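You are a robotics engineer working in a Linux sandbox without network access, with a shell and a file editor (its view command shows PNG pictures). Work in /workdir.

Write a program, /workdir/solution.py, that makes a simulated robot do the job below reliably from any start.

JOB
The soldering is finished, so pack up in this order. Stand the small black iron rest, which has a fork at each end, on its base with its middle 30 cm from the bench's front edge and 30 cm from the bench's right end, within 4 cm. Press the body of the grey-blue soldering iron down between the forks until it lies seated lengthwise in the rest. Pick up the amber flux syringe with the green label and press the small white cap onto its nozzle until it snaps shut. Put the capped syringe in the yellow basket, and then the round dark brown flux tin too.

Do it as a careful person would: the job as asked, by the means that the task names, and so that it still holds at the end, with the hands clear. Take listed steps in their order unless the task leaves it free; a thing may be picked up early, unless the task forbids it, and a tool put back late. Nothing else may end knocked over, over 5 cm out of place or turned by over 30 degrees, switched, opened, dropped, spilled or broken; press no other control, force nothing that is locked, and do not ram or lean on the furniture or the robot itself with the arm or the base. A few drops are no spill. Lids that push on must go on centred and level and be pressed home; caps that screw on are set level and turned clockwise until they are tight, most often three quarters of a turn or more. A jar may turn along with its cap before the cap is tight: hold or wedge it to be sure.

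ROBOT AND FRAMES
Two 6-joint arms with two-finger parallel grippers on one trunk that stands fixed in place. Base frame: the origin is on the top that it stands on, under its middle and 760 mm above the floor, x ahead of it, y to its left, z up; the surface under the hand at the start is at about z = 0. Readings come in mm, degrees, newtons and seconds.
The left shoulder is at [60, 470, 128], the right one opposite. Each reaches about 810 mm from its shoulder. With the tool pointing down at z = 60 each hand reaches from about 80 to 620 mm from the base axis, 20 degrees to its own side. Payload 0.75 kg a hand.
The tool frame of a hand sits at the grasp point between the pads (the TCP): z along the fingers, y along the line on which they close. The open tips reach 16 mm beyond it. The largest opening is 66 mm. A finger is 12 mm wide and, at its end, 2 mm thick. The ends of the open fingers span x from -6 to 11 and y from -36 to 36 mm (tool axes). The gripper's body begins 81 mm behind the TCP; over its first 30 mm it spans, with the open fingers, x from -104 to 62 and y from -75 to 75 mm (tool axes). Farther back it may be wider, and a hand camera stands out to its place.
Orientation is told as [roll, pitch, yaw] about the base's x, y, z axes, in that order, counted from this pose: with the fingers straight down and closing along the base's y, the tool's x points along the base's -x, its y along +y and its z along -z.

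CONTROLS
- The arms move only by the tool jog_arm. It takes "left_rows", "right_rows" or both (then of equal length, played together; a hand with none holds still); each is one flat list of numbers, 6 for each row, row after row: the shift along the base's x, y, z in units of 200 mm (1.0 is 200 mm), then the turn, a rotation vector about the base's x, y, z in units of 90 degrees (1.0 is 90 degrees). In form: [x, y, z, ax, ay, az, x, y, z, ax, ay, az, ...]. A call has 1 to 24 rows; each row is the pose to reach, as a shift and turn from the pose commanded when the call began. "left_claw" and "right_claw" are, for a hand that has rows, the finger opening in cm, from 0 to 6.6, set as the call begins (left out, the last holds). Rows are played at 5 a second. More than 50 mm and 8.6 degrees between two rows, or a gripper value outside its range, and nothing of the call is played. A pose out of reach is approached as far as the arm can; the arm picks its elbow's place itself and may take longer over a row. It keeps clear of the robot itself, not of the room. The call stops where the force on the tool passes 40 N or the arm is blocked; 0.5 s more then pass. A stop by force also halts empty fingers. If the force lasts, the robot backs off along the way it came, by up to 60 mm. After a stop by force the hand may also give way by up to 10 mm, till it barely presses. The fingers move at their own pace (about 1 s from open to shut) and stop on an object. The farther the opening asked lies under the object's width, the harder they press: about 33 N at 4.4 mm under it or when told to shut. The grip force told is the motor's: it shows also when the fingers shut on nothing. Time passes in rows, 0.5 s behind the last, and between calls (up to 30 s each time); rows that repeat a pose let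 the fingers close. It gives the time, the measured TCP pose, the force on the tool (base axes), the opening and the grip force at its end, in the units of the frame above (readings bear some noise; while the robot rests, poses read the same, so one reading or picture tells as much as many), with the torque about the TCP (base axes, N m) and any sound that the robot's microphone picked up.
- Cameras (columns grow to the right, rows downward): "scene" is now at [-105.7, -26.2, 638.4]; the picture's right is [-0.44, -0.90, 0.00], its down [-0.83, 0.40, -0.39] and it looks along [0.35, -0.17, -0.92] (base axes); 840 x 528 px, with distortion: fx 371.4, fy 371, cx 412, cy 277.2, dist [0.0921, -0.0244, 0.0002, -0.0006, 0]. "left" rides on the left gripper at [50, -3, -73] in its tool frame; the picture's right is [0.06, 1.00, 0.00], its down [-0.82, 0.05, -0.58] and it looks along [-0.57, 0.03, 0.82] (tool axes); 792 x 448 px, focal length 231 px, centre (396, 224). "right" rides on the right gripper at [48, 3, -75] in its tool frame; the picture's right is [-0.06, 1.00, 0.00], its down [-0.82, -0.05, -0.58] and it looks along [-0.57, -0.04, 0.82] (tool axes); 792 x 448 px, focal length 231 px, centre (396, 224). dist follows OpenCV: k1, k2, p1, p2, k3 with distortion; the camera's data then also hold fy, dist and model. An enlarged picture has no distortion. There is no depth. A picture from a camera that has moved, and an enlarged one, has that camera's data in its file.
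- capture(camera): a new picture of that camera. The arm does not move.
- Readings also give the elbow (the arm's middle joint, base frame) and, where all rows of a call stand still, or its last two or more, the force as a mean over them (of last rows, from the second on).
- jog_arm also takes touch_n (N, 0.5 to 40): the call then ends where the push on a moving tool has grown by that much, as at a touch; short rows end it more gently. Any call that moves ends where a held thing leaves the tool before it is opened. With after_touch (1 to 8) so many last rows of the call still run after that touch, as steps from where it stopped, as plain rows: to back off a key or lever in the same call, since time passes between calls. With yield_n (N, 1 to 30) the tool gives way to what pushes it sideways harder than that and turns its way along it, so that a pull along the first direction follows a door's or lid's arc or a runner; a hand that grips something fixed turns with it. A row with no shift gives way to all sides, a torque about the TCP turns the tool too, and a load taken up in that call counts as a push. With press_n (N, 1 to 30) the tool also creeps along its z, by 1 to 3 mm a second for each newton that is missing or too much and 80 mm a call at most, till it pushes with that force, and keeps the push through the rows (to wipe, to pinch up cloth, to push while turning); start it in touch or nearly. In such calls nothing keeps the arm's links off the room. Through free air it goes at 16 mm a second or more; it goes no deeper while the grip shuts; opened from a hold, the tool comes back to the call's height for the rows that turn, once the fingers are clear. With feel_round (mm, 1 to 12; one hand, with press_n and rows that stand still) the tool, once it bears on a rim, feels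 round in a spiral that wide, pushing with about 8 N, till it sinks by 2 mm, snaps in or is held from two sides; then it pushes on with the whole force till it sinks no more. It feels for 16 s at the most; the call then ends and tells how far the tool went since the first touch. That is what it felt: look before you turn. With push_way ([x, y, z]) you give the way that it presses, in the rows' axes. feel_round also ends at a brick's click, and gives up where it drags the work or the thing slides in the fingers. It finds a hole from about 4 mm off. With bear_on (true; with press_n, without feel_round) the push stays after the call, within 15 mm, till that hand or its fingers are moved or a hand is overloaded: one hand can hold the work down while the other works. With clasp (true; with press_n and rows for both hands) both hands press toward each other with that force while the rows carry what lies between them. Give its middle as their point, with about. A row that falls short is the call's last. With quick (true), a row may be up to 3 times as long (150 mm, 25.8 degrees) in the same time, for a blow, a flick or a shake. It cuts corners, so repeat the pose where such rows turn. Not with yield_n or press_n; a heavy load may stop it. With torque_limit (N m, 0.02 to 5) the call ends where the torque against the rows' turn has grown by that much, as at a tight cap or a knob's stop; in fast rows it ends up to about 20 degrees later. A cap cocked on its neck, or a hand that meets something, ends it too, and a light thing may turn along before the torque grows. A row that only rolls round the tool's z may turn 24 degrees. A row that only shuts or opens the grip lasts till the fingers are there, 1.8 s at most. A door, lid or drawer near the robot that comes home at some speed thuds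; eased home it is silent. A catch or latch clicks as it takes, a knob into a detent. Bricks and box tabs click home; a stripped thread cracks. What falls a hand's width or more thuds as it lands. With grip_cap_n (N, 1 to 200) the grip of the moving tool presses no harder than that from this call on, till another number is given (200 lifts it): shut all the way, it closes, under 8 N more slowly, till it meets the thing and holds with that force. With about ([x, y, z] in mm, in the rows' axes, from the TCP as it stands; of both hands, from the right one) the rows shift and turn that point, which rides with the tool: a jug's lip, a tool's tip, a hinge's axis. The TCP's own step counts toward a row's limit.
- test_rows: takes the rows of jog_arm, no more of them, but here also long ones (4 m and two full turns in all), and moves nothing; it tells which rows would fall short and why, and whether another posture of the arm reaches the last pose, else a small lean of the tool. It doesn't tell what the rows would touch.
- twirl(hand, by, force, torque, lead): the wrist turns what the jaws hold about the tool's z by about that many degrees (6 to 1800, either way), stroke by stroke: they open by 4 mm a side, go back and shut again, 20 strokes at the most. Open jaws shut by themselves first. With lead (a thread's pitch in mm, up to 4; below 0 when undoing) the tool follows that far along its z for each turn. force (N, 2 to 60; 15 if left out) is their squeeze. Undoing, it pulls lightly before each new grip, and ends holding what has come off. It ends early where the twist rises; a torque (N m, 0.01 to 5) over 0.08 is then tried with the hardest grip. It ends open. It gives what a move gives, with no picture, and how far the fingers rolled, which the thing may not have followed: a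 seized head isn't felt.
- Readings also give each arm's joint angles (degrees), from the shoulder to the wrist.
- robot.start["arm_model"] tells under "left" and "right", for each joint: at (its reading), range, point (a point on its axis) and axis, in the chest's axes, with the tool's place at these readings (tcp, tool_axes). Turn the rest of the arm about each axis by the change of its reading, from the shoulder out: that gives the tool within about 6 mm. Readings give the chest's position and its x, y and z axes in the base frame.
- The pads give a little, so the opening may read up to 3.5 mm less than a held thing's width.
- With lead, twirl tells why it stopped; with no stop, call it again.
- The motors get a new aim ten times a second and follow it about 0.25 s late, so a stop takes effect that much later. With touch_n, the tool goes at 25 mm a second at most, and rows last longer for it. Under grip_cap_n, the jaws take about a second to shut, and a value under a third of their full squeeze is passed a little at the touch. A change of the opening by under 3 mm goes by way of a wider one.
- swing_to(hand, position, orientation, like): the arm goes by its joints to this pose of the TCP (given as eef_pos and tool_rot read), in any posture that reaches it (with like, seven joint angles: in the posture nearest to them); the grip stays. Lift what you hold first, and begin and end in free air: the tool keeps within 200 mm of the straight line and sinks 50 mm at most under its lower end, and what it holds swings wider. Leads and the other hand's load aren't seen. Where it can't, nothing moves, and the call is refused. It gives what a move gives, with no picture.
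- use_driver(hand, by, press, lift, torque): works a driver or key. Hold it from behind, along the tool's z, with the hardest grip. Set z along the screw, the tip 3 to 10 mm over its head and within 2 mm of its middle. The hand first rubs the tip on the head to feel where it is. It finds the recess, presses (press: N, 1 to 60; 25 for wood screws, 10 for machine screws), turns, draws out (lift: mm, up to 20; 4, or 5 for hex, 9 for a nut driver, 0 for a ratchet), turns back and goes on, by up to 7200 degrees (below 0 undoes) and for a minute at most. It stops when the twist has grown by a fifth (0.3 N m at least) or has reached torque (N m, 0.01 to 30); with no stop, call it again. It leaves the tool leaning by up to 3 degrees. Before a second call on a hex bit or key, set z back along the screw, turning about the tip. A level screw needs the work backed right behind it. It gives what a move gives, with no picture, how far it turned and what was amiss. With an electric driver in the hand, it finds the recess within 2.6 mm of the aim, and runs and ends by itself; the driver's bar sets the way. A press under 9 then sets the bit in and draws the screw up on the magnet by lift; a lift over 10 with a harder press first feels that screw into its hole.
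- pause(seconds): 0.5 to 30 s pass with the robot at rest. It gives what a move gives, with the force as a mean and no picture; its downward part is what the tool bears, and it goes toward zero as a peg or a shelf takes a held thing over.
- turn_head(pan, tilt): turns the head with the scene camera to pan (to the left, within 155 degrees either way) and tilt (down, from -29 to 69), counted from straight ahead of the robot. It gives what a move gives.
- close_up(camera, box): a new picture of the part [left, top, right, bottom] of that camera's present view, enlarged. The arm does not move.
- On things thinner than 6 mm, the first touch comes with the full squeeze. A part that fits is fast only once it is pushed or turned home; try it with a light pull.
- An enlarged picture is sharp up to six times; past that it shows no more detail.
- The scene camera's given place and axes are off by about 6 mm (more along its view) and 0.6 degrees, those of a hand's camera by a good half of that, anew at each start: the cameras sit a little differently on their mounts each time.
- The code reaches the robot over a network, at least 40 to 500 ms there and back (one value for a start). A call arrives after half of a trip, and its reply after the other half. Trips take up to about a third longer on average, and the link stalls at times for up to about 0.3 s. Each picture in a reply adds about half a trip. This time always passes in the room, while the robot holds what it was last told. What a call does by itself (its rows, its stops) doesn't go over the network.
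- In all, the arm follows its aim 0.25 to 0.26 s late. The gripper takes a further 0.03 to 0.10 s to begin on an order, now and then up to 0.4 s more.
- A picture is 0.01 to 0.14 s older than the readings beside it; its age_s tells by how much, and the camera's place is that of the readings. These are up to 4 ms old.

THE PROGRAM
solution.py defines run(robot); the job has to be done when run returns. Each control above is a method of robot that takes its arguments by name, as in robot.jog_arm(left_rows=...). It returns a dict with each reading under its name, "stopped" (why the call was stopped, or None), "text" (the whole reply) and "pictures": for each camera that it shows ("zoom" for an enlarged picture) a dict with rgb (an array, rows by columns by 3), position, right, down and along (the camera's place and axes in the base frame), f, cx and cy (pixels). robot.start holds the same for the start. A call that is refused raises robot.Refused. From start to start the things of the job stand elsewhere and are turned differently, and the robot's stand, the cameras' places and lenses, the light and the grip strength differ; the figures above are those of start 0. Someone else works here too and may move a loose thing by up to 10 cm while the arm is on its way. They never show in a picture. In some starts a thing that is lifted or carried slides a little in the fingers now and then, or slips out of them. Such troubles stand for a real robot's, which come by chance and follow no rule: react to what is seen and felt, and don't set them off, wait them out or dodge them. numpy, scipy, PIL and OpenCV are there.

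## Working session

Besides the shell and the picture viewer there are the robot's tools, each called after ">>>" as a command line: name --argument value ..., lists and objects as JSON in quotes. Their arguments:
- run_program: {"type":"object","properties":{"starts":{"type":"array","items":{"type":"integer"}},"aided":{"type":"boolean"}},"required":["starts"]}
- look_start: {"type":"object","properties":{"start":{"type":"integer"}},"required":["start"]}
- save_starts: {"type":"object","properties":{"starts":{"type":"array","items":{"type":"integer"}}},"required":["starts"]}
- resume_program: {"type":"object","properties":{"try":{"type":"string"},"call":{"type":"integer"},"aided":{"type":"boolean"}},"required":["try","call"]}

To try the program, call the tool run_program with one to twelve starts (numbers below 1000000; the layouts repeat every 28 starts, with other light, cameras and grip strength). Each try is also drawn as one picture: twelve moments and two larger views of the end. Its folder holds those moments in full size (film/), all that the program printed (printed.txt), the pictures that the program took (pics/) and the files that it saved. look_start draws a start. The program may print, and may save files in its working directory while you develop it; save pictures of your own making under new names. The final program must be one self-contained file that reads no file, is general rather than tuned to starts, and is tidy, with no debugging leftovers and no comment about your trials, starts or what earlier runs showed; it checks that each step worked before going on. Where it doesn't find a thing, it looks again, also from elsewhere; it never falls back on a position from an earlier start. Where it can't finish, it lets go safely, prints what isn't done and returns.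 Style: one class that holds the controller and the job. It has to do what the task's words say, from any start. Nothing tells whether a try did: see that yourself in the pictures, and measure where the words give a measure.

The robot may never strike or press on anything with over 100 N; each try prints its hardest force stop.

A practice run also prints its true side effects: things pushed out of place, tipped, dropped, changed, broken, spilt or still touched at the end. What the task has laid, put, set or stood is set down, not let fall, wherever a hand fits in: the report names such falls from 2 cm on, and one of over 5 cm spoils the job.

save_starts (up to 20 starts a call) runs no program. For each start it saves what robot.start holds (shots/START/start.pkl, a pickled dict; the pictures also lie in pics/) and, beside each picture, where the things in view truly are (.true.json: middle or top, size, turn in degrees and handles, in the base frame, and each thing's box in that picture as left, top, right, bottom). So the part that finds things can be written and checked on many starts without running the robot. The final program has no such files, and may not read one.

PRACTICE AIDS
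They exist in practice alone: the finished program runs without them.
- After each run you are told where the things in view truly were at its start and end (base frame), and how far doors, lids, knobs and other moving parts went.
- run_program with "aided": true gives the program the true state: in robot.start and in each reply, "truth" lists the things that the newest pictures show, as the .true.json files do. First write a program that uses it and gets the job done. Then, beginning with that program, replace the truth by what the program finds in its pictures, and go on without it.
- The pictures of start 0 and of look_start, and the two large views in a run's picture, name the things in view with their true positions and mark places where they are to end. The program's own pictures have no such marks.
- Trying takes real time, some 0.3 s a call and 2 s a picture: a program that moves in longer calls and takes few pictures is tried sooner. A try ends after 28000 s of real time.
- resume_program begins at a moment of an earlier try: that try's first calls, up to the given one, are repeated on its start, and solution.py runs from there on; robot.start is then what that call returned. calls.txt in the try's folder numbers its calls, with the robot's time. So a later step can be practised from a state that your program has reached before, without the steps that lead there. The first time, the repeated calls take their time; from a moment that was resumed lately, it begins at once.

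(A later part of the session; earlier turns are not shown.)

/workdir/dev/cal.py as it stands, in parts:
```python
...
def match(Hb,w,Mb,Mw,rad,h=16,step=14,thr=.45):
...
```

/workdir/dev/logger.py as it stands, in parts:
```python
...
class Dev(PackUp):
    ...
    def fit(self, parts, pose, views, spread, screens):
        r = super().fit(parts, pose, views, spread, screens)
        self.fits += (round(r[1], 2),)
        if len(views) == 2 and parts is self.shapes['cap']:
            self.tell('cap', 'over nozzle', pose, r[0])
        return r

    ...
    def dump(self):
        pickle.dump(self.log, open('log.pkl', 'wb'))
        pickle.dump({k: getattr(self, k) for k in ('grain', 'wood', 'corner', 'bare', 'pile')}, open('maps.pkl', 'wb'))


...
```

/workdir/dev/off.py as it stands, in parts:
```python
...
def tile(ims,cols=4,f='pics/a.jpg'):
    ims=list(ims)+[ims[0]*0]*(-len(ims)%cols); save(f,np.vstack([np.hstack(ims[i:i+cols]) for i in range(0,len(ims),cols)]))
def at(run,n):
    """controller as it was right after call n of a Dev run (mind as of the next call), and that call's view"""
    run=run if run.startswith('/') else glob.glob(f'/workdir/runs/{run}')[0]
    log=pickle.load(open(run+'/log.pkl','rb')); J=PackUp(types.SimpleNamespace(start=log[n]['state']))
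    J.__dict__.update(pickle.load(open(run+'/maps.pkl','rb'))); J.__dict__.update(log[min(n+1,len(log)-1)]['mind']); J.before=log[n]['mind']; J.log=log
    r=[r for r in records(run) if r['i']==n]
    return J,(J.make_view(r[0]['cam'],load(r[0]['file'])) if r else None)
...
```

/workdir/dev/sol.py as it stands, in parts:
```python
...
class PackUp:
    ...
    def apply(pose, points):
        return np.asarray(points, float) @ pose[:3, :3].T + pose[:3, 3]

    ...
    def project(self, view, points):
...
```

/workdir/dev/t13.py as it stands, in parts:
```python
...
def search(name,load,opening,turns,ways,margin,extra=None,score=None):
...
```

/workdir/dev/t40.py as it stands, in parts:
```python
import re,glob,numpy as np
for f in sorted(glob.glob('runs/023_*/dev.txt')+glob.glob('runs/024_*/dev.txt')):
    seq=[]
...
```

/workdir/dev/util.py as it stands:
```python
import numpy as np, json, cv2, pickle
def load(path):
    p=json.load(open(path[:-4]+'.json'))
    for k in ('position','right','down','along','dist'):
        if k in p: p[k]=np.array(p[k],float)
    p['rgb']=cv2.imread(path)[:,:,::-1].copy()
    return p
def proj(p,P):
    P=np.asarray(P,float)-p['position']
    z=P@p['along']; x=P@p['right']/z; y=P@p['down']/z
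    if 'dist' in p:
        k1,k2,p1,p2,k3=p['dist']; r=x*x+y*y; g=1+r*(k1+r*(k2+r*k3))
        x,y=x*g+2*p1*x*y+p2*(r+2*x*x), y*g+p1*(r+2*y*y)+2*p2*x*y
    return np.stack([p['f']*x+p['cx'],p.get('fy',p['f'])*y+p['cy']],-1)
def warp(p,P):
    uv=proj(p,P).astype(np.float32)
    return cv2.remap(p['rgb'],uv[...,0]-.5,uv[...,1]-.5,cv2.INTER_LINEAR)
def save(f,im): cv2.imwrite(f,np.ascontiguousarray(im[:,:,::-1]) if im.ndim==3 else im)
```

```bash
cd /workdir && for s in 28 36 50 52; do echo "=== $s"; grep -E "DROP|TROUBLE|fit .* cap|heard" runs/027_start$s/dev.txt | sed -E 's/ +/ /g; s/\[ /[/g; s/\.( |\])/\1/g' | cut -c1-190 | head -32; done
```

```text
=== 28
[23 t11] fit spot True cap q (6, 0.83, 0.84, 0.78) at [221 -99 6]
[84 t139] fit place cap q (0.91,) at [220 -99 7] moved [-0.6 -0.3 0.6 -0.1 -0 0 ] err [0.1 0.8 0.6] tilt 0
[86 t142] fit place cap q (0.87,) at [220 -99 7] moved [0.1 0.2 0.1 0.1 -0.1 0 ] err [0.2 1 0.7] tilt 0
[90 t150] fit load cap q (0.87,) at [221 -101 25] moved [1.2 -1 -2.8 0 -0 -0 ] err [1.5 0.2 -2.5] tilt 0
[108 t190] DROP syringe 93 [103.8 -168.7 102.6] rpy[3.6 0.7 100.2]
[109 t191] jog_arm TEXT ['heard: thud'] None
[110 t193] TROUBLE the load of the left hand has slipped
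[116 t209] DROP cap 23 [215.9 -366.2 29 ] rpy[0 -0 118.5]
[118 t213] TROUBLE the load of the right hand has slipped
[128 t224] fit spot True cap q (6, 0.92, 0.92, 0.77) at [217 -365 6] err [1 0.9 0 ] tilt 0
[140 t254] fit over nozzle cap q (0.81, 0.8) at [216 -364 7] moved [0.4 -0.5 -0.7 -0.7 -0.8 -0.9] err [0.3 1.6 1.3] tilt 0
[140 t254] fit over nozzle cap q (0.75,) at [216 -364 7] moved [0.2 -0.1 -0.8 -7.4 3.8 -1.2] err [0.1 1.9 1.2] tilt 0
[140 t254] fit over nozzle cap q (0.78,) at [216 -365 7] moved [0.5 -0.6 -1 11.1 -2.1 1.6] err [0.5 1.4 1 ] tilt 0
[140 t254] fit over nozzle cap q (0.76,) at [216 -364 7] moved [-0.2 -0.4 -0.7 0.7 0.6 0.3] err [-0.2 1.7 1.3] tilt 0
[140 t254] fit over nozzle cap q (0.8,) at [216 -364 8] moved [-0.3 -0.1 -0.4 -7.1 3.7 2.3] err [-0.4 1.9 1.6] tilt 0
[140 t254] fit over nozzle cap q (0.77,) at [216 -365 8] moved [-0.3 -0.5 -0.4 11.5 1.9 -3.6] err [-0.4 1.5 1.6] tilt 0
[140 t254] fit over nozzle cap q (0.8,) at [216 -365 7] moved [0.4 -0.5 -0.8 -1.1 7.1 -1.9] err [0.4 1.5 1.2] tilt 0
[140 t254] fit over nozzle cap q (0.75,) at [216 -364 7] moved [0.5 -0.4 -0.9 -13.8 8.2 0.2] err [0.4 1.6 1.1] tilt 0
[140 t254] fit over nozzle cap q (0.79,) at [216 -365 7] moved [0.5 -0.6 -1 11 5.2 -0.8] err [0.4 1.5 1 ] tilt 0
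[140 t254] fit over nozzle cap q (0.65,) at [215 -363 9] moved [3.2 -4 -6.6 -8.5 -3.7 3.7] err [-0.9 2.7 3.4] tilt 0
[140 t254] fit over nozzle cap q (0.76,) at [216 -364 7] moved [4.3 -4.8 -8.6 -9 2.5 -0.3] err [0.2 1.9 1.4] tilt 0
[140 t254] fit over nozzle cap q (0.64,) at [215 -363 9] moved [3 -4.1 -6.5 5.5 -3.3 3.5] err [-1.1 2.6 3.5] tilt 0
[140 t254] fit over nozzle cap q (0.4,) at [209 -357 20] moved [-2.8 2.8 4.4 0.2 -4.1 0.4] err [-6.9 9.5 14.4] tilt 0
[140 t254] fit over nozzle cap q (0.46,) at [210 -357 20] moved [-2.2 2.6 3.5 -2.2 -1.2 -0.6] err [-6.3 9.3 13.5] tilt 0
[140 t254] fit over nozzle cap q (0.64,) at [215 -364 9] moved [3.1 -4.2 -6.8 5.5 -9.7 2.6] err [-1 2.5 3.2] tilt 0
[140 t254] fit over nozzle cap q (0.63,) at [215 -363 10] moved [3 -3.8 -6.3 -9.9 3.9 1.5] err [-1.1 2.9 3.7] tilt 0
[140 t254] fit over nozzle cap q (0.78,) at [216 -364 7] moved [4.5 -5.1 -8.8 -15.2 7.8 -2.2] err [0.4 1.6 1.2] tilt 0
[140 t254] fit over nozzle cap q (0.63,) at [215 -363 10] moved [3.1 -4 -6.5 4.9 4.6 0.1] err [-1 2.7 3.5] tilt 0
[140 t254] fit over nozzle cap q (0.48,) at [209 -356 22] moved [1 -1.3 -2.1 -8.9 -6.1 0.1] err [-7.2 10 15.9] tilt 0
[140 t254] fit over nozzle cap q (0.48,) at [209 -356 22] moved [1 -1.3 -1.9 -23.5 -5.8 -2.8] err [-7.2 10 16.1] tilt 0
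[140 t254] fit over nozzle cap q (0.49,) at [209 -356 22] moved [0.9 -1.2 -2 4.6 -6 2.4] err [-7.2 10.1 16 ] tilt 0
[140 t254] fit over nozzle cap q (0.46,) at [209 -356 22] moved [1 -1.2 -2 -8.5 -14.5 2 ] err [-7.1 10.1 16 ] tilt 0
=== 36
[23 t11] fit spot True cap q (8, 0.82, 0.82, 0.82) at [220 -152 6]
[48 t76] TROUBLE the right arm was stopped in row 10 (right hand): the held thing left the tool; the commanded pose is now the measured one
[66 t88] fit confirm True cap q (0.83,) at [220 -152 6] moved [0 -0 0 0 0 0] err [0.4 -1.7 0 ] tilt 0
[140 t254] fit place cap q (0.91,) at [220 -151 7] moved [-0.5 0.3 0.8 0 -0 0 ] err [-0.1 -1.3 0.8] tilt 0
[142 t257] fit place cap q (0.81,) at [220 -151 7] moved [0 -0 -0 0 -0.1 -0 ] err [-0.1 -1.3 0.8] tilt 0
[146 t266] DROP cap 19 [220.2 -150.9 24.8] rpy[0.2 0.5 179.9]
[148 t269] TROUBLE the load of the right hand has slipped
[155 t277] fit spot True cap q (10, 0.85, 0.85, 0.82) at [221 -151 6] err [1 -1.2 0 ] tilt 0
[169 t296] fit over nozzle cap q (0.77, 0.81) at [220 -151 7] moved [0.3 -0.1 -0.5 -0.5 -2.2 1 ] err [0.3 -0.9 1.5] tilt 0
[169 t296] fit over nozzle cap q (0.78,) at [220 -151 7] moved [-0.1 0.1 -0.7 -9.6 6 2.7] err [-0 -0.6 1.3] tilt 0
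[169 t296] fit over nozzle cap q (0.77,) at [220 -151 7] moved [0.3 -0.4 -0.8 11.6 -3.3 0.2] err [0.3 -1.1 1.2] tilt 0
[169 t296] fit over nozzle cap q (0.74,) at [220 -151 7] moved [-0.4 -0.1 -0.6 0.9 1.6 -0.9] err [-0.4 -0.9 1.4] tilt 0
[169 t296] fit over nozzle cap q (0.82,) at [220 -151 8] moved [-0.4 0.2 -0.4 -7.2 2.2 2.9] err [-0.4 -0.5 1.6] tilt 0
[169 t296] fit over nozzle cap q (0.76,) at [219 -151 8] moved [-0.6 -0.3 -0.2 12.2 3.9 -2.4] err [-0.6 -1 1.8] tilt 0
[169 t296] fit over nozzle cap q (0.8,) at [220 -151 7] moved [0.4 -0.2 -0.8 -1.4 4.7 -0.3] err [0.4 -1 1.2] tilt 0
[169 t296] fit over nozzle cap q (0.79,) at [220 -151 7] moved [0.4 -0.2 -0.7 -15.5 5.5 -0.3] err [0.4 -0.9 1.3] tilt 0
[169 t296] fit over nozzle cap q (0.79,) at [220 -151 7] moved [0.4 -0.2 -0.9 13.3 4 -2.1] err [0.4 -1 1.1] tilt 0
[169 t296] fit over nozzle cap q (0.81,) at [220 -151 7] moved [4.5 -2.1 -8.7 -0.8 -2.8 1.5] err [0.4 -0.9 1.3] tilt 0
[169 t296] fit over nozzle cap q (0.79,) at [220 -151 7] moved [4.5 -2.1 -9 -15.7 -3.7 0.1] err [0.4 -1 1 ] tilt 0
[169 t296] fit over nozzle cap q (0.69,) at [219 -150 10] moved [2.8 -1.4 -5.7 11.3 -6 -0.4] err [-1.3 -0.3 4.3] tilt 0
[169 t296] fit over nozzle cap q (0.74,) at [220 -151 7] moved [3.8 -2 -8.6 0.6 1.6 1.1] err [-0.3 -0.8 1.4] tilt 0
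[169 t296] fit over nozzle cap q (0.82,) at [220 -151 8] moved [3.7 -1.7 -8.3 -7 3.1 2.7] err [-0.4 -0.5 1.7] tilt 0
[169 t296] fit over nozzle cap q (0.7,) at [219 -150 10] moved [3 -1.5 -6 10.9 -13.4 0.6] err [-1.1 -0.3 4 ] tilt 0
[169 t296] fit over nozzle cap q (0.71,) at [219 -150 10] moved [2.8 -1.3 -5.6 -2.9 3 -4.3] err [-1.3 -0.2 4.4] tilt 0
[169 t296] fit over nozzle cap q (0.71,) at [219 -150 10] moved [2.8 -1.4 -5.6 -17.6 2.9 -2.3] err [-1.3 -0.3 4.4] tilt 0
[169 t296] fit over nozzle cap q (0.7,) at [219 -150 10] moved [2.8 -1.4 -5.7 11.6 2.8 0.4] err [-1.3 -0.3 4.3] tilt 0
[169 t296] fit over nozzle cap q (0.5,) at [211 -147 25] moved [-0.5 0.2 0.8 -3.1 -7.6 -0.3] err [-8.7 3.3 18.8] tilt 0
[169 t296] fit over nozzle cap q (0.5,) at [211 -147 25] moved [-0.5 0.3 0.7 -17.6 -8.1 -2.3] err [-8.7 3.4 18.7] tilt 0
[169 t296] fit over nozzle cap q (0.5,) at [211 -147 25] moved [-0.5 0.3 0.9 11.2 -8.5 2.4] err [-8.8 3.4 18.9] tilt 0
[169 t296] fit over nozzle cap q (0.43,) at [212 -147 23] moved [-0.1 0.1 -1 4.1 -4.6 -1.3] err [-8.3 3.2 17 ] tilt 0
[169 t296] fit over nozzle cap q (0.47,) at [212 -147 22] moved [0.5 -0.1 -2.3 -3.2 3.2 1.3] err [-7.7 3 15.7] tilt 0
[169 t296] fit over nozzle cap q (0.4,) at [211 -147 23] moved [-0.4 -0.1 -0.6 12 -6 -0.7] err [-8.6 3 17.4] tilt 0
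=== 50
[23 t15] fit spot True cap q (4, 0.84, 0.84, 0.84) at [222 -100 6]
[86 t182] fit place cap q (0.86,) at [222 -99 6] moved [-0.4 0.2 0.5 0.1 -0 0 ] err [1.9 0.7 0.5] tilt 0
[89 t188] fit place cap q (0.79,) at [222 -99 7] moved [-0 -0 0 0 -0.1 -0 ] err [1.9 0.6 0.5] tilt 0
[93 t197] fit load cap q (0.86,) at [224 -99 26] moved [1.6 -0.8 -2.5 0 0 -0 ] err [3.4 0.1 -1.8] tilt 0
[95 t202] DROP cap 43 [224.4 -98.8 48.3] rpy[-0.1 0.1 -179.9]
[97 t206] TROUBLE the load of the right hand has slipped
[105 t218] fit spot True cap q (4, 0.88, 0.88, 0.88) at [224 -99 6] err [2.8 0.1 0 ] tilt 0
[118 t240] fit over nozzle cap q (0.89, 0.85) at [223 -99 8] moved [0.2 -0.3 -0.5 0.1 -1.4 -0.4] err [2 0.1 1.5] tilt 0
[118 t240] fit over nozzle cap q (0.84,) at [223 -99 8] moved [-0.1 -0.2 0.1 12.7 -2.4 2.2] err [1.7 0.1 2.1] tilt 0
[118 t240] fit over nozzle cap q (0.85,) at [223 -99 8] moved [0.1 -0.2 -0.3 -14.7 -2 -3 ] err [1.9 0.2 1.7] tilt 0
[118 t240] fit over nozzle cap q (0.85,) at [223 -99 8] moved [-0.1 -0.2 0.1 0.5 5.1 -2.3] err [1.7 0.2 2.1] tilt 0
[118 t240] fit over nozzle cap q (0.76,) at [224 -99 6] moved [1.5 -0.7 -1.8 6.5 -2.6 1.3] err [3.3 -0.4 0.2] tilt 0
[118 t240] fit over nozzle cap q (0.74,) at [224 -99 6] moved [1.4 -0.1 -2 -12.2 -1.5 -1.8] err [3.2 0.3 0 ] tilt 0
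[118 t240] fit over nozzle cap q (0.83,) at [223 -99 7] moved [0.3 -0.2 -0.6 -0.4 -10.4 -0.1] err [2 0.1 1.4] tilt 0
[118 t240] fit over nozzle cap q (0.83,) at [223 -99 8] moved [0.1 -0.2 -0.3 13.8 -11.1 1.7] err [1.9 0.2 1.7] tilt 0
[118 t240] fit over nozzle cap q (0.83,) at [223 -99 8] moved [0.1 -0.1 -0.1 -14.1 -12.1 1.3] err [1.9 0.2 1.9] tilt 0
[118 t240] fit over nozzle cap q (0.85,) at [223 -99 8] moved [4.2 -1.5 -8.3 -0.4 -2.3 -1.4] err [1.9 0.1 1.7] tilt 0
[118 t240] fit over nozzle cap q (0.83,) at [223 -99 8] moved [4 -1.5 -7.8 13.7 -2.8 2.6] err [1.7 0.1 2.2] tilt 0
[118 t240] fit over nozzle cap q (0.85,) at [223 -99 8] moved [4 -1.4 -7.8 -15.3 -3.4 -0.7] err [1.7 0.2 2.2] tilt 0
[118 t240] fit over nozzle cap q (0.85,) at [223 -99 9] moved [4 -1.3 -7.4 0.1 5.8 -2.2] err [1.6 0.2 2.6] tilt 0
[118 t240] fit over nozzle cap q (0.83,) at [222 -99 9] moved [3.8 -1.4 -7.2 13.3 5.1 1.3] err [1.4 0.1 2.8] tilt 0
[118 t240] fit over nozzle cap q (0.83,) at [223 -99 8] moved [3.9 -1.3 -7.6 -15.3 5.6 -2.1] err [1.5 0.2 2.4] tilt 0
[118 t240] fit over nozzle cap q (0.83,) at [223 -99 8] moved [4.1 -1.3 -7.7 -0.1 -10 -0 ] err [1.7 0.2 2.3] tilt 0
[118 t240] fit over nozzle cap q (0.83,) at [223 -99 8] moved [4.1 -1.5 -8 14.1 -11.4 1.7] err [1.7 0 2 ] tilt 0
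[118 t240] fit over nozzle cap q (0.84,) at [223 -99 8] moved [4.1 -1.3 -7.7 -14 -10.2 -1.9] err [1.7 0.2 2.3] tilt 0
[118 t240] fit over nozzle cap q (0.83,) at [222 -99 9] moved [7.7 -2.4 -14.8 -0.6 -3.5 -0.8] err [1.1 0.3 3.2] tilt 0
[118 t240] fit over nozzle cap q (0.82,) at [222 -99 8] moved [8 -2.7 -15.5 13.5 -4 0.3] err [1.4 0.1 2.5] tilt 0
[118 t240] fit over nozzle cap q (0.85,) at [222 -99 8] moved [8 -2.4 -15.6 -15.3 -4.2 -1.1] err [1.5 0.4 2.4] tilt 0
[118 t240] fit over nozzle cap q (0.86,) at [222 -99 9] moved [8 -2.5 -15.2 0.2 5.6 -4 ] err [1.5 0.3 2.8] tilt 0
[118 t240] fit over nozzle cap q (0.82,) at [222 -99 9] moved [7.8 -2.9 -14.7 13.8 4.4 0.8] err [1.3 -0.1 3.3] tilt 0
[118 t240] fit over nozzle cap q (0.81,) at [222 -99 9] moved [7.9 -2.3 -15.3 -15.4 2.7 -5.4] err [1.4 0.4 2.7] tilt 0
[118 t240] fit over nozzle cap q (0.83,) at [223 -99 9] moved [8.1 -2.5 -15.3 -0.2 -11.4 -0.4] err [1.5 0.2 2.7] tilt 0
=== 52
[23 t14] fit spot True cap q (4, 0.81, 0.81, 0.81) at [221 -149 6]
[90 t181] fit place cap q (0.88,) at [221 -149 7] moved [-0.6 -0.1 1.2 -0 -0 0 ] err [0.5 1.1 1.2] tilt 0
[92 t185] fit place cap q (0.81,) at [220 -149 7] moved [-0.2 -0.2 0 0.2 -0.1 0 ] err [0.3 0.9 1.2] tilt 0
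[95 t193] DROP cap 20 [220.8 -148.9 28.3] rpy[0.1 -0 179.7]
[97 t196] TROUBLE the load of the right hand has slipped
[105 t208] fit spot True cap q (8, 0.76, 0.83, 0.83) at [223 -148 6] err [1.6 0.7 0 ] tilt 0
[119 t231] fit over nozzle cap q (0.72, 0.77) at [222 -148 7] moved [0.2 -0.2 -0.5 -0.7 -2.6 2.9] err [0.8 1 1.5] tilt 0
[119 t231] fit over nozzle cap q (0.75,) at [222 -148 8] moved [0.2 -0.1 -0.3 -13 0.2 1.2] err [0.8 1 1.7] tilt 0
[119 t231] fit over nozzle cap q (0.75,) at [222 -148 7] moved [0.2 -0.2 -0.6 12.4 -2.9 -2 ] err [0.8 1 1.4] tilt 0
[119 t231] fit over nozzle cap q (0.76,) at [222 -148 8] moved [0.2 -0.1 -0.5 0.2 -9.4 -4.2] err [0.8 1 1.5] tilt 0
[119 t231] fit over nozzle cap q (0.76,) at [221 -148 8] moved [-0.4 0.2 -0.3 -5.6 3.5 1.9] err [0.2 1.4 1.7] tilt 0
[119 t231] fit over nozzle cap q (0.75,) at [221 -148 8] moved [-0.8 -0.6 0.1 5.7 5 -1.5] err [-0.2 0.6 2.1] tilt 0
[119 t231] fit over nozzle cap q (0.77,) at [222 -148 7] moved [0.3 -0.2 -0.6 -1.7 4.9 0.8] err [0.9 1 1.4] tilt 0
[119 t231] fit over nozzle cap q (0.76,) at [222 -148 8] moved [0.2 -0.1 -0.4 -14.8 6.4 -1.5] err [0.8 1.1 1.6] tilt 0
[119 t231] fit over nozzle cap q (0.76,) at [222 -148 7] moved [0.3 -0.2 -0.7 12.4 4.2 -0.2] err [0.9 1 1.3] tilt 0
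[119 t231] fit over nozzle cap q (0.77,) at [222 -148 7] moved [4.4 -2 -8.5 -1.9 -2.9 -2.7] err [0.8 1 1.5] tilt 0
[119 t231] fit over nozzle cap q (0.75,) at [222 -148 7] moved [4.3 -2 -8.6 -15.7 -2.6 1.6] err [0.8 1 1.4] tilt 0
[119 t231] fit over nozzle cap q (0.65,) at [220 -147 11] moved [2.7 -1.3 -5.4 12.2 -5.3 3 ] err [-0.8 1.7 4.6] tilt 0
[119 t231] fit over nozzle cap q (0.7,) at [222 -148 7] moved [4.1 -2 -8.9 -0.5 -5.6 0.1] err [0.6 1 1.1] tilt 0
[119 t231] fit over nozzle cap q (0.77,) at [221 -148 8] moved [3.7 -1.7 -8.3 -5.1 3.5 3.3] err [0.2 1.3 1.7] tilt 0
[119 t231] fit over nozzle cap q (0.72,) at [222 -148 7] moved [4.1 -2 -8.8 13.5 -9.4 -3.6] err [0.6 1 1.2] tilt 0
[119 t231] fit over nozzle cap q (0.66,) at [220 -147 10] moved [2.7 -1.3 -5.6 -3.1 2 0.2] err [-0.8 1.7 4.4] tilt 0
[119 t231] fit over nozzle cap q (0.77,) at [222 -148 7] moved [4.4 -2.1 -8.9 -17.2 4.1 -1.7] err [0.9 0.9 1.1] tilt 0
[119 t231] fit over nozzle cap q (0.65,) at [220 -147 11] moved [2.7 -1.2 -5.4 11.7 3.3 2.3] err [-0.8 1.8 4.6] tilt 0
[119 t231] fit over nozzle cap q (0.5,) at [213 -144 25] moved [-0.6 0.3 0.9 -3.9 -8.6 -0.3] err [-8.2 5.1 18.9] tilt 0
[119 t231] fit over nozzle cap q (0.51,) at [213 -144 25] moved [-0.5 0.3 0.9 -18.1 -8.2 -2.4] err [-8.1 5.1 18.9] tilt 0
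[119 t231] fit over nozzle cap q (0.5,) at [213 -144 25] moved [-0.5 0.2 0.7 10.9 -7.5 2 ] err [-8.1 5.1 18.7] tilt 0
[119 t231] fit over nozzle cap q (0.42,) at [213 -144 23] moved [-0.2 0.1 -1 3.5 -4.3 -1.6] err [-7.8 5 17 ] tilt 0
[119 t231] fit over nozzle cap q (0.46,) at [214 -144 22] moved [0.4 -0 -2.3 -2.3 5.3 1.4] err [-7.2 4.8 15.7] tilt 0
[119 t231] fit over nozzle cap q (0.42,) at [213 -144 24] moved [-0.4 0 -0.2 11.2 -7.3 -0 ] err [-8 4.9 17.8] tilt 0
[119 t231] fit over nozzle cap q (0.51,) at [213 -144 25] moved [-0.6 0.3 1 -3.5 0.4 -1 ] err [-8.2 5.2 19 ] tilt 0
[119 t231] fit over nozzle cap q (0.5,) at [213 -144 25] moved [-0.6 0.3 0.9 -18.1 0.2 -2.5] err [-8.1 5.2 18.9] tilt 0
```

```bash
cd /workdir && sed -i "s/if len(views) == 2 and parts is self.shapes\['cap'\]:/if len(views) == 2 and parts is self.shapes['cap'] and 'cap' in self.loads['right']:/" dev/logger.py; for s in 28 36 50 52; do echo "=== $s"; grep -E "DROP|TROUBLE|fit .* cap|heard" runs/027_start$s/dev.txt | grep -v -E "over nozzle.*\] at|over nozzle cap q .* at \[ *[-0-9.]+ +[-0-9.]+ +[0-3]?[0-9]\.\]" | sed -E 's/ +/ /g; s/\[ /[/g; s/\.( |\])/\1/g' | cut -c1-170 | head -24; done
```

```text
=== 28
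[23 t11] fit spot True cap q (6, 0.83, 0.84, 0.78) at [221 -99 6]
[84 t139] fit place cap q (0.91,) at [220 -99 7] moved [-0.6 -0.3 0.6 -0.1 -0 0 ] err [0.1 0.8 0.6] tilt 0
[86 t142] fit place cap q (0.87,) at [220 -99 7] moved [0.1 0.2 0.1 0.1 -0.1 0 ] err [0.2 1 0.7] tilt 0
[90 t150] fit load cap q (0.87,) at [221 -101 25] moved [1.2 -1 -2.8 0 -0 -0 ] err [1.5 0.2 -2.5] tilt 0
[108 t190] DROP syringe 93 [103.8 -168.7 102.6] rpy[3.6 0.7 100.2]
[109 t191] jog_arm TEXT ['heard: thud'] None
[110 t193] TROUBLE the load of the left hand has slipped
[116 t209] DROP cap 23 [215.9 -366.2 29 ] rpy[0 -0 118.5]
[118 t213] TROUBLE the load of the right hand has slipped
[128 t224] fit spot True cap q (6, 0.92, 0.92, 0.77) at [217 -365 6] err [1 0.9 0 ] tilt 0
[140 t254] fit place cap q (0.8,) at [216 -364 7] moved [-0.7 0.7 1.1 -1 -1.5 -2 ] err [0.2 1.5 1.1] tilt 0
[143 t261] fit place cap q (0.9,) at [216 -365 7] moved [0.1 -0.3 -0.1 0 0 -0 ] err [0.3 1.2 1 ] tilt 0
[145 t264] fit place cap q (0.89,) at [216 -365 7] moved [0.2 -0 -0.1 -0 0.1 -0 ] err [0.5 1.2 0.9] tilt 0
[148 t271] DROP cap 22 [216.3 -364.5 28.1] rpy[-1.5 -0.9 -2.4]
[150 t274] TROUBLE the load of the right hand has slipped
[162 t285] fit spot True cap q (6, 0.95, 0.95, 0.76) at [215 -404 6] err [0.6 0.2 0 ] tilt 180
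[174 t315] fit place cap q (0.83,) at [214 -404 6] moved [-0.6 0.2 0.3 -3 -2.8 -4.9] err [-0.1 0.4 0.3] tilt 180
[177 t322] fit place cap q (0.88,) at [214 -404 6] moved [-0.2 0 -0.3 0.1 0 0 ] err [-0.2 0.4 0 ] tilt 180
[179 t325] fit place cap q (0.83,) at [214 -404 6] moved [-0.2 -0.1 -0.5 0.1 0.1 -0 ] err [-0.5 0.3 -0.5] tilt 180
[183 t332] fit load cap q (0.81,) at [213 -403 27] moved [-0.9 0.7 -0.7 -0 0 0 ] err [-1.1 1.1 -1.3] tilt 178
[186 t338] fit load cap q (0.84,) at [191 -319 31] moved [0.1 -0.1 -0.2 0 -0 0 ] err [-2 1 -2] tilt 178
[193 t351] fit place cap q (0.84,) at [191 -321 5] moved [0.7 0.1 0.1 -0 -0 -0 ] err [-1.4 1.4 -1.2] tilt 180
[198 t364] fit place cap q (0.87,) at [192 -321 5] moved [1.1 -0.2 0.6 0 -0 -0 ] err [-0.2 1.2 -0.6] tilt 180
[200 t367] fit place cap q (0.85,) at [191 -321 6] moved [-0.4 0 0.5 -0 -0.1 -0 ] err [-0.7 1.3 -0.1] tilt 180
=== 36
[23 t11] fit spot True cap q (8, 0.82, 0.82, 0.82) at [220 -152 6]
[48 t76] TROUBLE the right arm was stopped in row 10 (right hand): the held thing left the tool; the commanded pose is now the measured one
[66 t88] fit confirm True cap q (0.83,) at [220 -152 6] moved [0 -0 0 0 0 0] err [0.4 -1.7 0 ] tilt 0
[140 t254] fit place cap q (0.91,) at [220 -151 7] moved [-0.5 0.3 0.8 0 -0 0 ] err [-0.1 -1.3 0.8] tilt 0
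[142 t257] fit place cap q (0.81,) at [220 -151 7] moved [0 -0 -0 0 -0.1 -0 ] err [-0.1 -1.3 0.8] tilt 0
[146 t266] DROP cap 19 [220.2 -150.9 24.8] rpy[0.2 0.5 179.9]
[148 t269] TROUBLE the load of the right hand has slipped
[155 t277] fit spot True cap q (10, 0.85, 0.85, 0.82) at [221 -151 6] err [1 -1.2 0 ] tilt 0
[169 t296] fit place cap q (0.93,) at [220 -151 8] moved [-1.4 0.6 1.9 7.3 13.2 0.9] err [-0.4 -0.6 1.9] tilt 0
[172 t303] fit place cap q (0.7,) at [222 -151 9] moved [2 -0.7 1.4 -0.3 -0.2 0.1] err [1.6 -1.3 3.4] tilt 0
[174 t306] fit place cap q (0.7,) at [222 -152 9] moved [0.5 -0.2 -0.1 -0.3 -0 0.1] err [2.1 -1.5 3.3] tilt 0
[180 t317] fit load cap q (0.82,) at [223 -151 31] moved [-0.1 -1 -1.3 -0 0 0 ] err [1.1 -2.5 2.3] tilt 0
[182 t320] DROP cap 37 [223.3 -151.7 44.5] rpy[7 12.8 2.5]
[184 t324] TROUBLE the load of the right hand has slipped
[192 t336] fit spot True cap q (10, 0.98, 0.98, 0.76) at [222 -128 6] err [0.3 -1 0 ] tilt 180
[206 t353] fit place cap q (0.92,) at [222 -128 7] moved [-0.5 -0.1 0.8 -0.1 -0.9 -3.4] err [-0.1 -1.1 0.8] tilt 180
[211 t372] fit place cap q (0.89,) at [222 -128 7] moved [0 0 0.1 -0 0 -0 ] err [-0.1 -1.1 0.8] tilt 180
[213 t375] fit place cap q (0.86,) at [222 -128 7] moved [0.1 0.1 0.2 -0 0.1 -0 ] err [-0 -1 1] tilt 180
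[217 t382] fit load cap q (0.76,) at [221 -128 26] moved [-0.9 -0.1 -1.5 -0 -0 -0 ] err [-0.1 -1.5 -0.8] tilt 180
[233 t424] TROUBLE the load of the left hand has slipped
[234 t424] TROUBLE the right arm was stopped in row 1 (left hand): the held thing left the tool; the commanded pose is now the measured one
[240 t439] fit load cap q (0.8,) at [239 -320 29] moved [-0 0.4 -0.5 -0 0 0 ] err [0.9 -1.5 -0.5] tilt 179
[247 t453] fit place cap q (0.86,) at [239 -322 5] moved [-0.7 -0.8 0.7 -0 0 -0 ] err [-0.2 -2.3 -0.9] tilt 180
[260 t459] fit confirm True cap q (0.87,) at [240 -323 5] moved [0.8 -0.3 0 0 0 0 ] err [0.6 -2.6 -0.9] tilt 180
=== 50
[23 t15] fit spot True cap q (4, 0.84, 0.84, 0.84) at [222 -100 6]
[86 t182] fit place cap q (0.86,) at [222 -99 6] moved [-0.4 0.2 0.5 0.1 -0 0 ] err [1.9 0.7 0.5] tilt 0
[89 t188] fit place cap q (0.79,) at [222 -99 7] moved [-0 -0 0 0 -0.1 -0 ] err [1.9 0.6 0.5] tilt 0
[93 t197] fit load cap q (0.86,) at [224 -99 26] moved [1.6 -0.8 -2.5 0 0 -0 ] err [3.4 0.1 -1.8] tilt 0
[95 t202] DROP cap 43 [224.4 -98.8 48.3] rpy[-0.1 0.1 -179.9]
[97 t206] TROUBLE the load of the right hand has slipped
[105 t218] fit spot True cap q (4, 0.88, 0.88, 0.88) at [224 -99 6] err [2.8 0.1 0 ] tilt 0
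[118 t240] fit place cap q (0.92,) at [223 -99 8] moved [-1.1 0.1 2.3 0.2 -2.6 -2.6] err [1.7 0.2 2.3] tilt 0
[121 t248] fit place cap q (0.88,) at [223 -99 8] moved [-0 0 0.1 0.1 -0 0 ] err [1.7 0.2 2.4] tilt 0
[123 t252] fit place cap q (0.84,) at [223 -99 8] moved [-0.1 0 -0.5 -0 -0.1 -0 ] err [1.6 0.2 1.9] tilt 0
[128 t265] DROP cap 24 [223.3 -97.3 30.6] rpy[-0.6 2.7 177.4]
[130 t269] TROUBLE the load of the right hand has slipped
[137 t278] fit spot True cap q (4, 0.98, 0.98, 0.98) at [175 -146 6] err [2 0.9 0 ] tilt 180
[151 t304] fit place cap q (0.88,) at [175 -146 7] moved [-0 0.1 0.5 -3 -0.3 -1.5] err [2 1 0.5] tilt 180
[154 t312] fit place cap q (0.83,) at [175 -146 6] moved [-0.1 0.2 -0.2 0.1 0.1 -0 ] err [1.8 1.2 0.3] tilt 180
[156 t316] fit place cap q (0.81,) at [175 -146 6] moved [0.2 -0.2 0.1 0.1 0.1 -0 ] err [2 1 0.4] tilt 180
[160 t325] fit load cap q (0.8,) at [174 -145 26] moved [-1.1 -0.7 -1.5 -0 0 0 ] err [0.4 1.1 -1.8] tilt 176
[178 t376] DROP syringe 57 [121.6 -167.3 67 ] rpy[0.3 -0.8 99.7]
[180 t379] TROUBLE the load of the left hand has slipped
[187 t398] fit load cap q (0.84,) at [190 -318 28] moved [1 0.2 -0.9 -0 0 -0 ] err [2.3 0.9 -0.8] tilt 179
[194 t414] fit place cap q (0.9,) at [187 -320 5] moved [-0.8 0.1 0.6 -0 -0 0 ] err [1.5 0.1 -1.1] tilt 180
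[207 t419] fit confirm True cap q (0.8,) at [187 -321 5] moved [0.5 -1 -0 0 0 0 ] err [2 -0.9 -1.1] tilt 180
[213 t456] fit place cap q (0.91,) at [187 -320 5] moved [-0.5 1.1 0.1 -0 0 0 ] err [1.5 0.1 -1 ] tilt 180
[215 t460] fit place cap q (0.85,) at [187 -320 5] moved [0 0.2 0.1 -0.1 -0.1 0 ] err [1.6 0.4 -0.9] tilt 180
=== 52
[23 t14] fit spot True cap q (4, 0.81, 0.81, 0.81) at [221 -149 6]
[90 t181] fit place cap q (0.88,) at [221 -149 7] moved [-0.6 -0.1 1.2 -0 -0 0 ] err [0.5 1.1 1.2] tilt 0
[92 t185] fit place cap q (0.81,) at [220 -149 7] moved [-0.2 -0.2 0 0.2 -0.1 0 ] err [0.3 0.9 1.2] tilt 0
[95 t193] DROP cap 20 [220.8 -148.9 28.3] rpy[0.1 -0 179.7]
[97 t196] TROUBLE the load of the right hand has slipped
[105 t208] fit spot True cap q (8, 0.76, 0.83, 0.83) at [223 -148 6] err [1.6 0.7 0 ] tilt 0
[119 t231] fit place cap q (0.72,) at [222 -148 8] moved [-0.7 -0.1 1.8 -1.4 -4 0.9] err [0.9 0.6 1.8] tilt 0
[122 t239] fit place cap q (0.67,) at [222 -148 9] moved [0.5 0.1 0.8 0 0.1 0 ] err [1.5 0.7 2.6] tilt 0
[124 t243] fit place cap q (0.73,) at [222 -148 9] moved [0 0 0.1 0 0.1 -0 ] err [1.5 0.7 2.6] tilt 0
[130 t258] DROP cap 24 [222.7 -148.1 31 ] rpy[-1.4 -3.6 0.9]
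[132 t262] TROUBLE the load of the right hand has slipped
[140 t274] fit spot True cap q (8, 0.93, 0.93, 0.68) at [212 -137 6] err [0.7 0.9 0 ] tilt 90
[154 t299] fit place cap q (0.52,) at [212 -137 7] moved [0.5 0.4 1 12.6 -5.3 0.8] err [1.2 1.2 1 ] tilt 90
[157 t309] fit place cap q (0.53,) at [211 -136 8] moved [-0.9 1.1 0.9 0 0 0 ] err [0.3 2.4 1.9] tilt 90
[159 t312] TROUBLE the cap is not where it was
[159 t312] fit place cap q (0.47,) at [211 -136 8] moved [0 0 0 0 0 0] err [0.3 2.4 1.9] tilt 90
[166 t324] fit confirm True cap q (0.78,) at [211 -136 8] moved [0 -0.8 -0.2 0 0 0 ] err [0.3 1.5 1.7] tilt 90
[180 t348] fit place cap q (0.66,) at [212 -136 10] moved [0.2 0.1 2 8.6 4.1 2.8] err [0.5 1.7 3.7] tilt 90
[185 t367] TROUBLE the cap is not where it was
[185 t367] fit place cap q (0.49,) at [212 -136 10] moved [0 0 0 0 0 0] err [0.5 1.7 3.7] tilt 90
[192 t378] fit confirm True cap q (0.73,) at [210 -136 10] moved [-1.4 0.2 0.1 0 0 0 ] err [-0.9 1.8 3.8] tilt 90
[206 t401] fit place cap q (0.55,) at [211 -136 9] moved [0.7 -0 -0.9 -11.2 -4.5 -3.5] err [-0.2 1.8 2.9] tilt 90
[211 t421] TROUBLE the cap is not where it was
[211 t421] fit place cap q (0.48,) at [211 -136 9] moved [0 0 0 0 0 0] err [-0.2 1.8 2.9] tilt 90
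```

```bash
cd /workdir && cat > dev/t50.py <<'E'
from off import *
ims=[]
for run,ns in (('027_start28',(128,140,143,145)),('027_start28',(162,174,177,179)),('027_start36',(192,206,211,213)),('027_start50',(137,151,154,156)),('027_start52',(140,154,157,159)),('027_start52',(166,180,185,206))):
    for n in ns:
        J,v=at(run,n)
        t=[t for t in J.log[n]['truth'] or [] if t['name']=='syringe cap']
        c=np.array(t[0]['centre']) if t else J.places['cap'][:3,3]
        if n==ns[0]: print(t)
        m=J.project(v,c); s=v['focal'][0]/J.apply(inv(v['pose']),c)[2]*16
        M=np.array([[110/s,0,110-m[0]*110/s],[0,110/s,110-m[1]*110/s]])
        ims.append(cv2.warpAffine(v['rgb'].astype(np.uint8),M,(220,220),flags=cv2.INTER_CUBIC))
tile(ims,8)
E
cd dev && cd .. && python dev/t50.py
```

```text
[{'name': 'syringe cap', 'centre': [216.0, -366.0, 6.0], 'size': [13.0, 13.0, 12.0], 'yaw': -152.0, 'tilt': 0, 'foot_top_z': [0.0, 12.0]}]
[{'name': 'syringe cap', 'centre': [214.0, -404.0, 6.0], 'size': [13.0, 13.0, 12.0], 'yaw': 131.0, 'tilt': 180, 'foot_top_z': [0.0, 12.0]}]
[]
[]
[]
[]
```

View /workdir/pics/a.jpg

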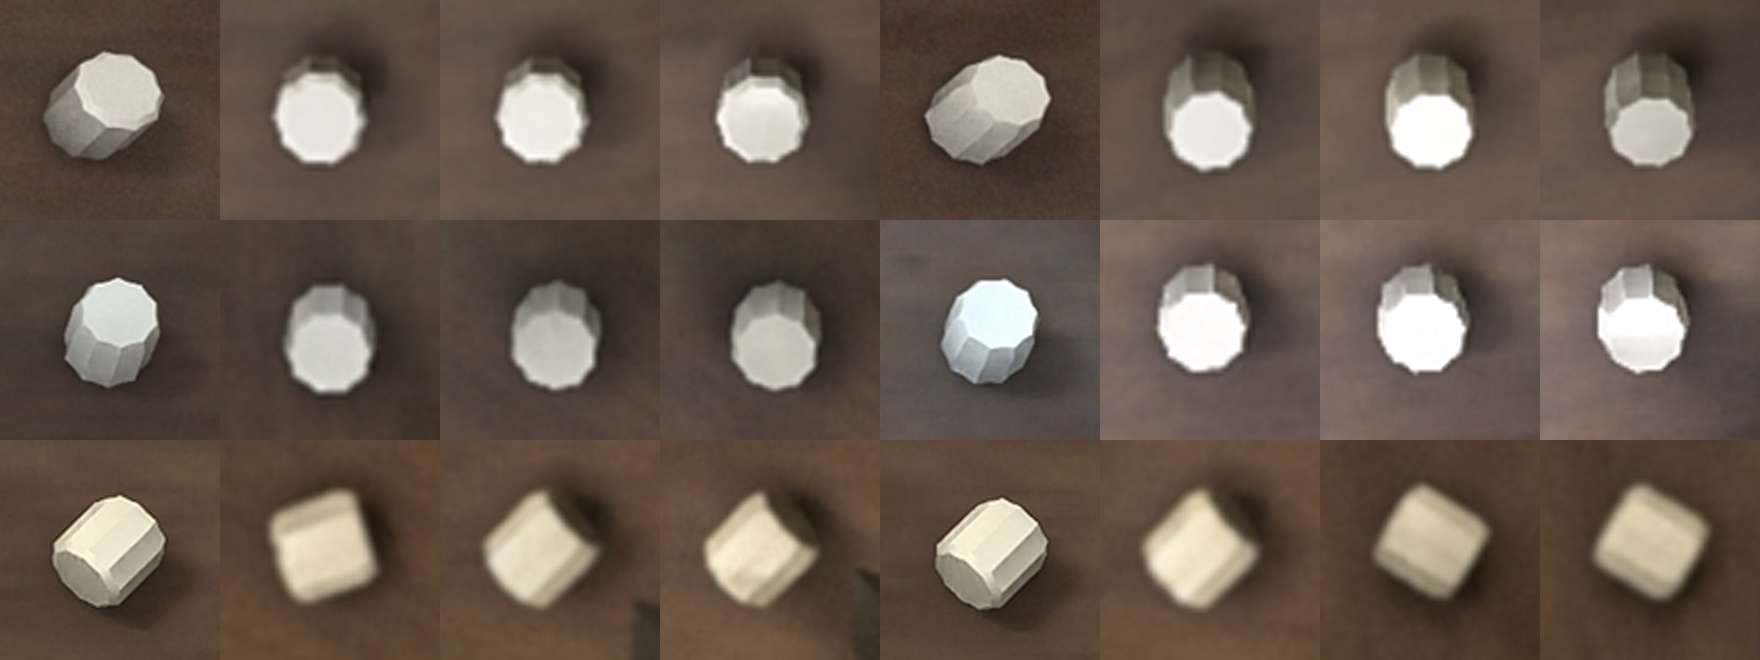

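```bash
cd /workdir && cat > dev/t51.py <<'E'
from off import *
import re
ims=[];L=[]
for run in sorted(glob.glob('runs/027_*')+glob.glob('runs/023_*')):
    seen=set()
    for l in open(run+'/dev.txt'):
        m=re.match(r'\[(\d+) t\d+\]\s+fit (spot|confirm) True cap .* at \[([^\]]*)\]',l)
        if not m: continue
        n=int(m[1]); tilt=int(re.search(r'tilt (\d+)',l)[1]) if 'tilt' in l else 0
        c=np.array(m[3].split(),float); key=(tilt,*(c[:2]//30))
        if key in seen: continue
        seen.add(key); L.append((tilt,run.split('/')[1],n,c))
L.sort(key=lambda x:-x[0]); pickle.dump(L,open('dev/caps.pkl','wb'))
for tilt,run,n,c in L[:28]:
        J,v=at(run,n)
        m=J.project(v,c); s=v['focal'][0]/J.apply(inv(v['pose']),c)[2]*11
        M=np.array([[125/s,0,125-m[0]*125/s],[0,125/s,125-m[1]*125/s]])
        im=cv2.warpAffine(v['rgb'].astype(np.uint8),M,(250,250),flags=cv2.INTER_CUBIC); cv2.putText(im,f'{tilt} {run[-2:]} {n} {s/11:.1f}',(2,14),0,0.5,(0,255,0)); ims.append(im)
tile(ims,7); print(len(L))
E
python dev/t51.py
```

```text
42
```

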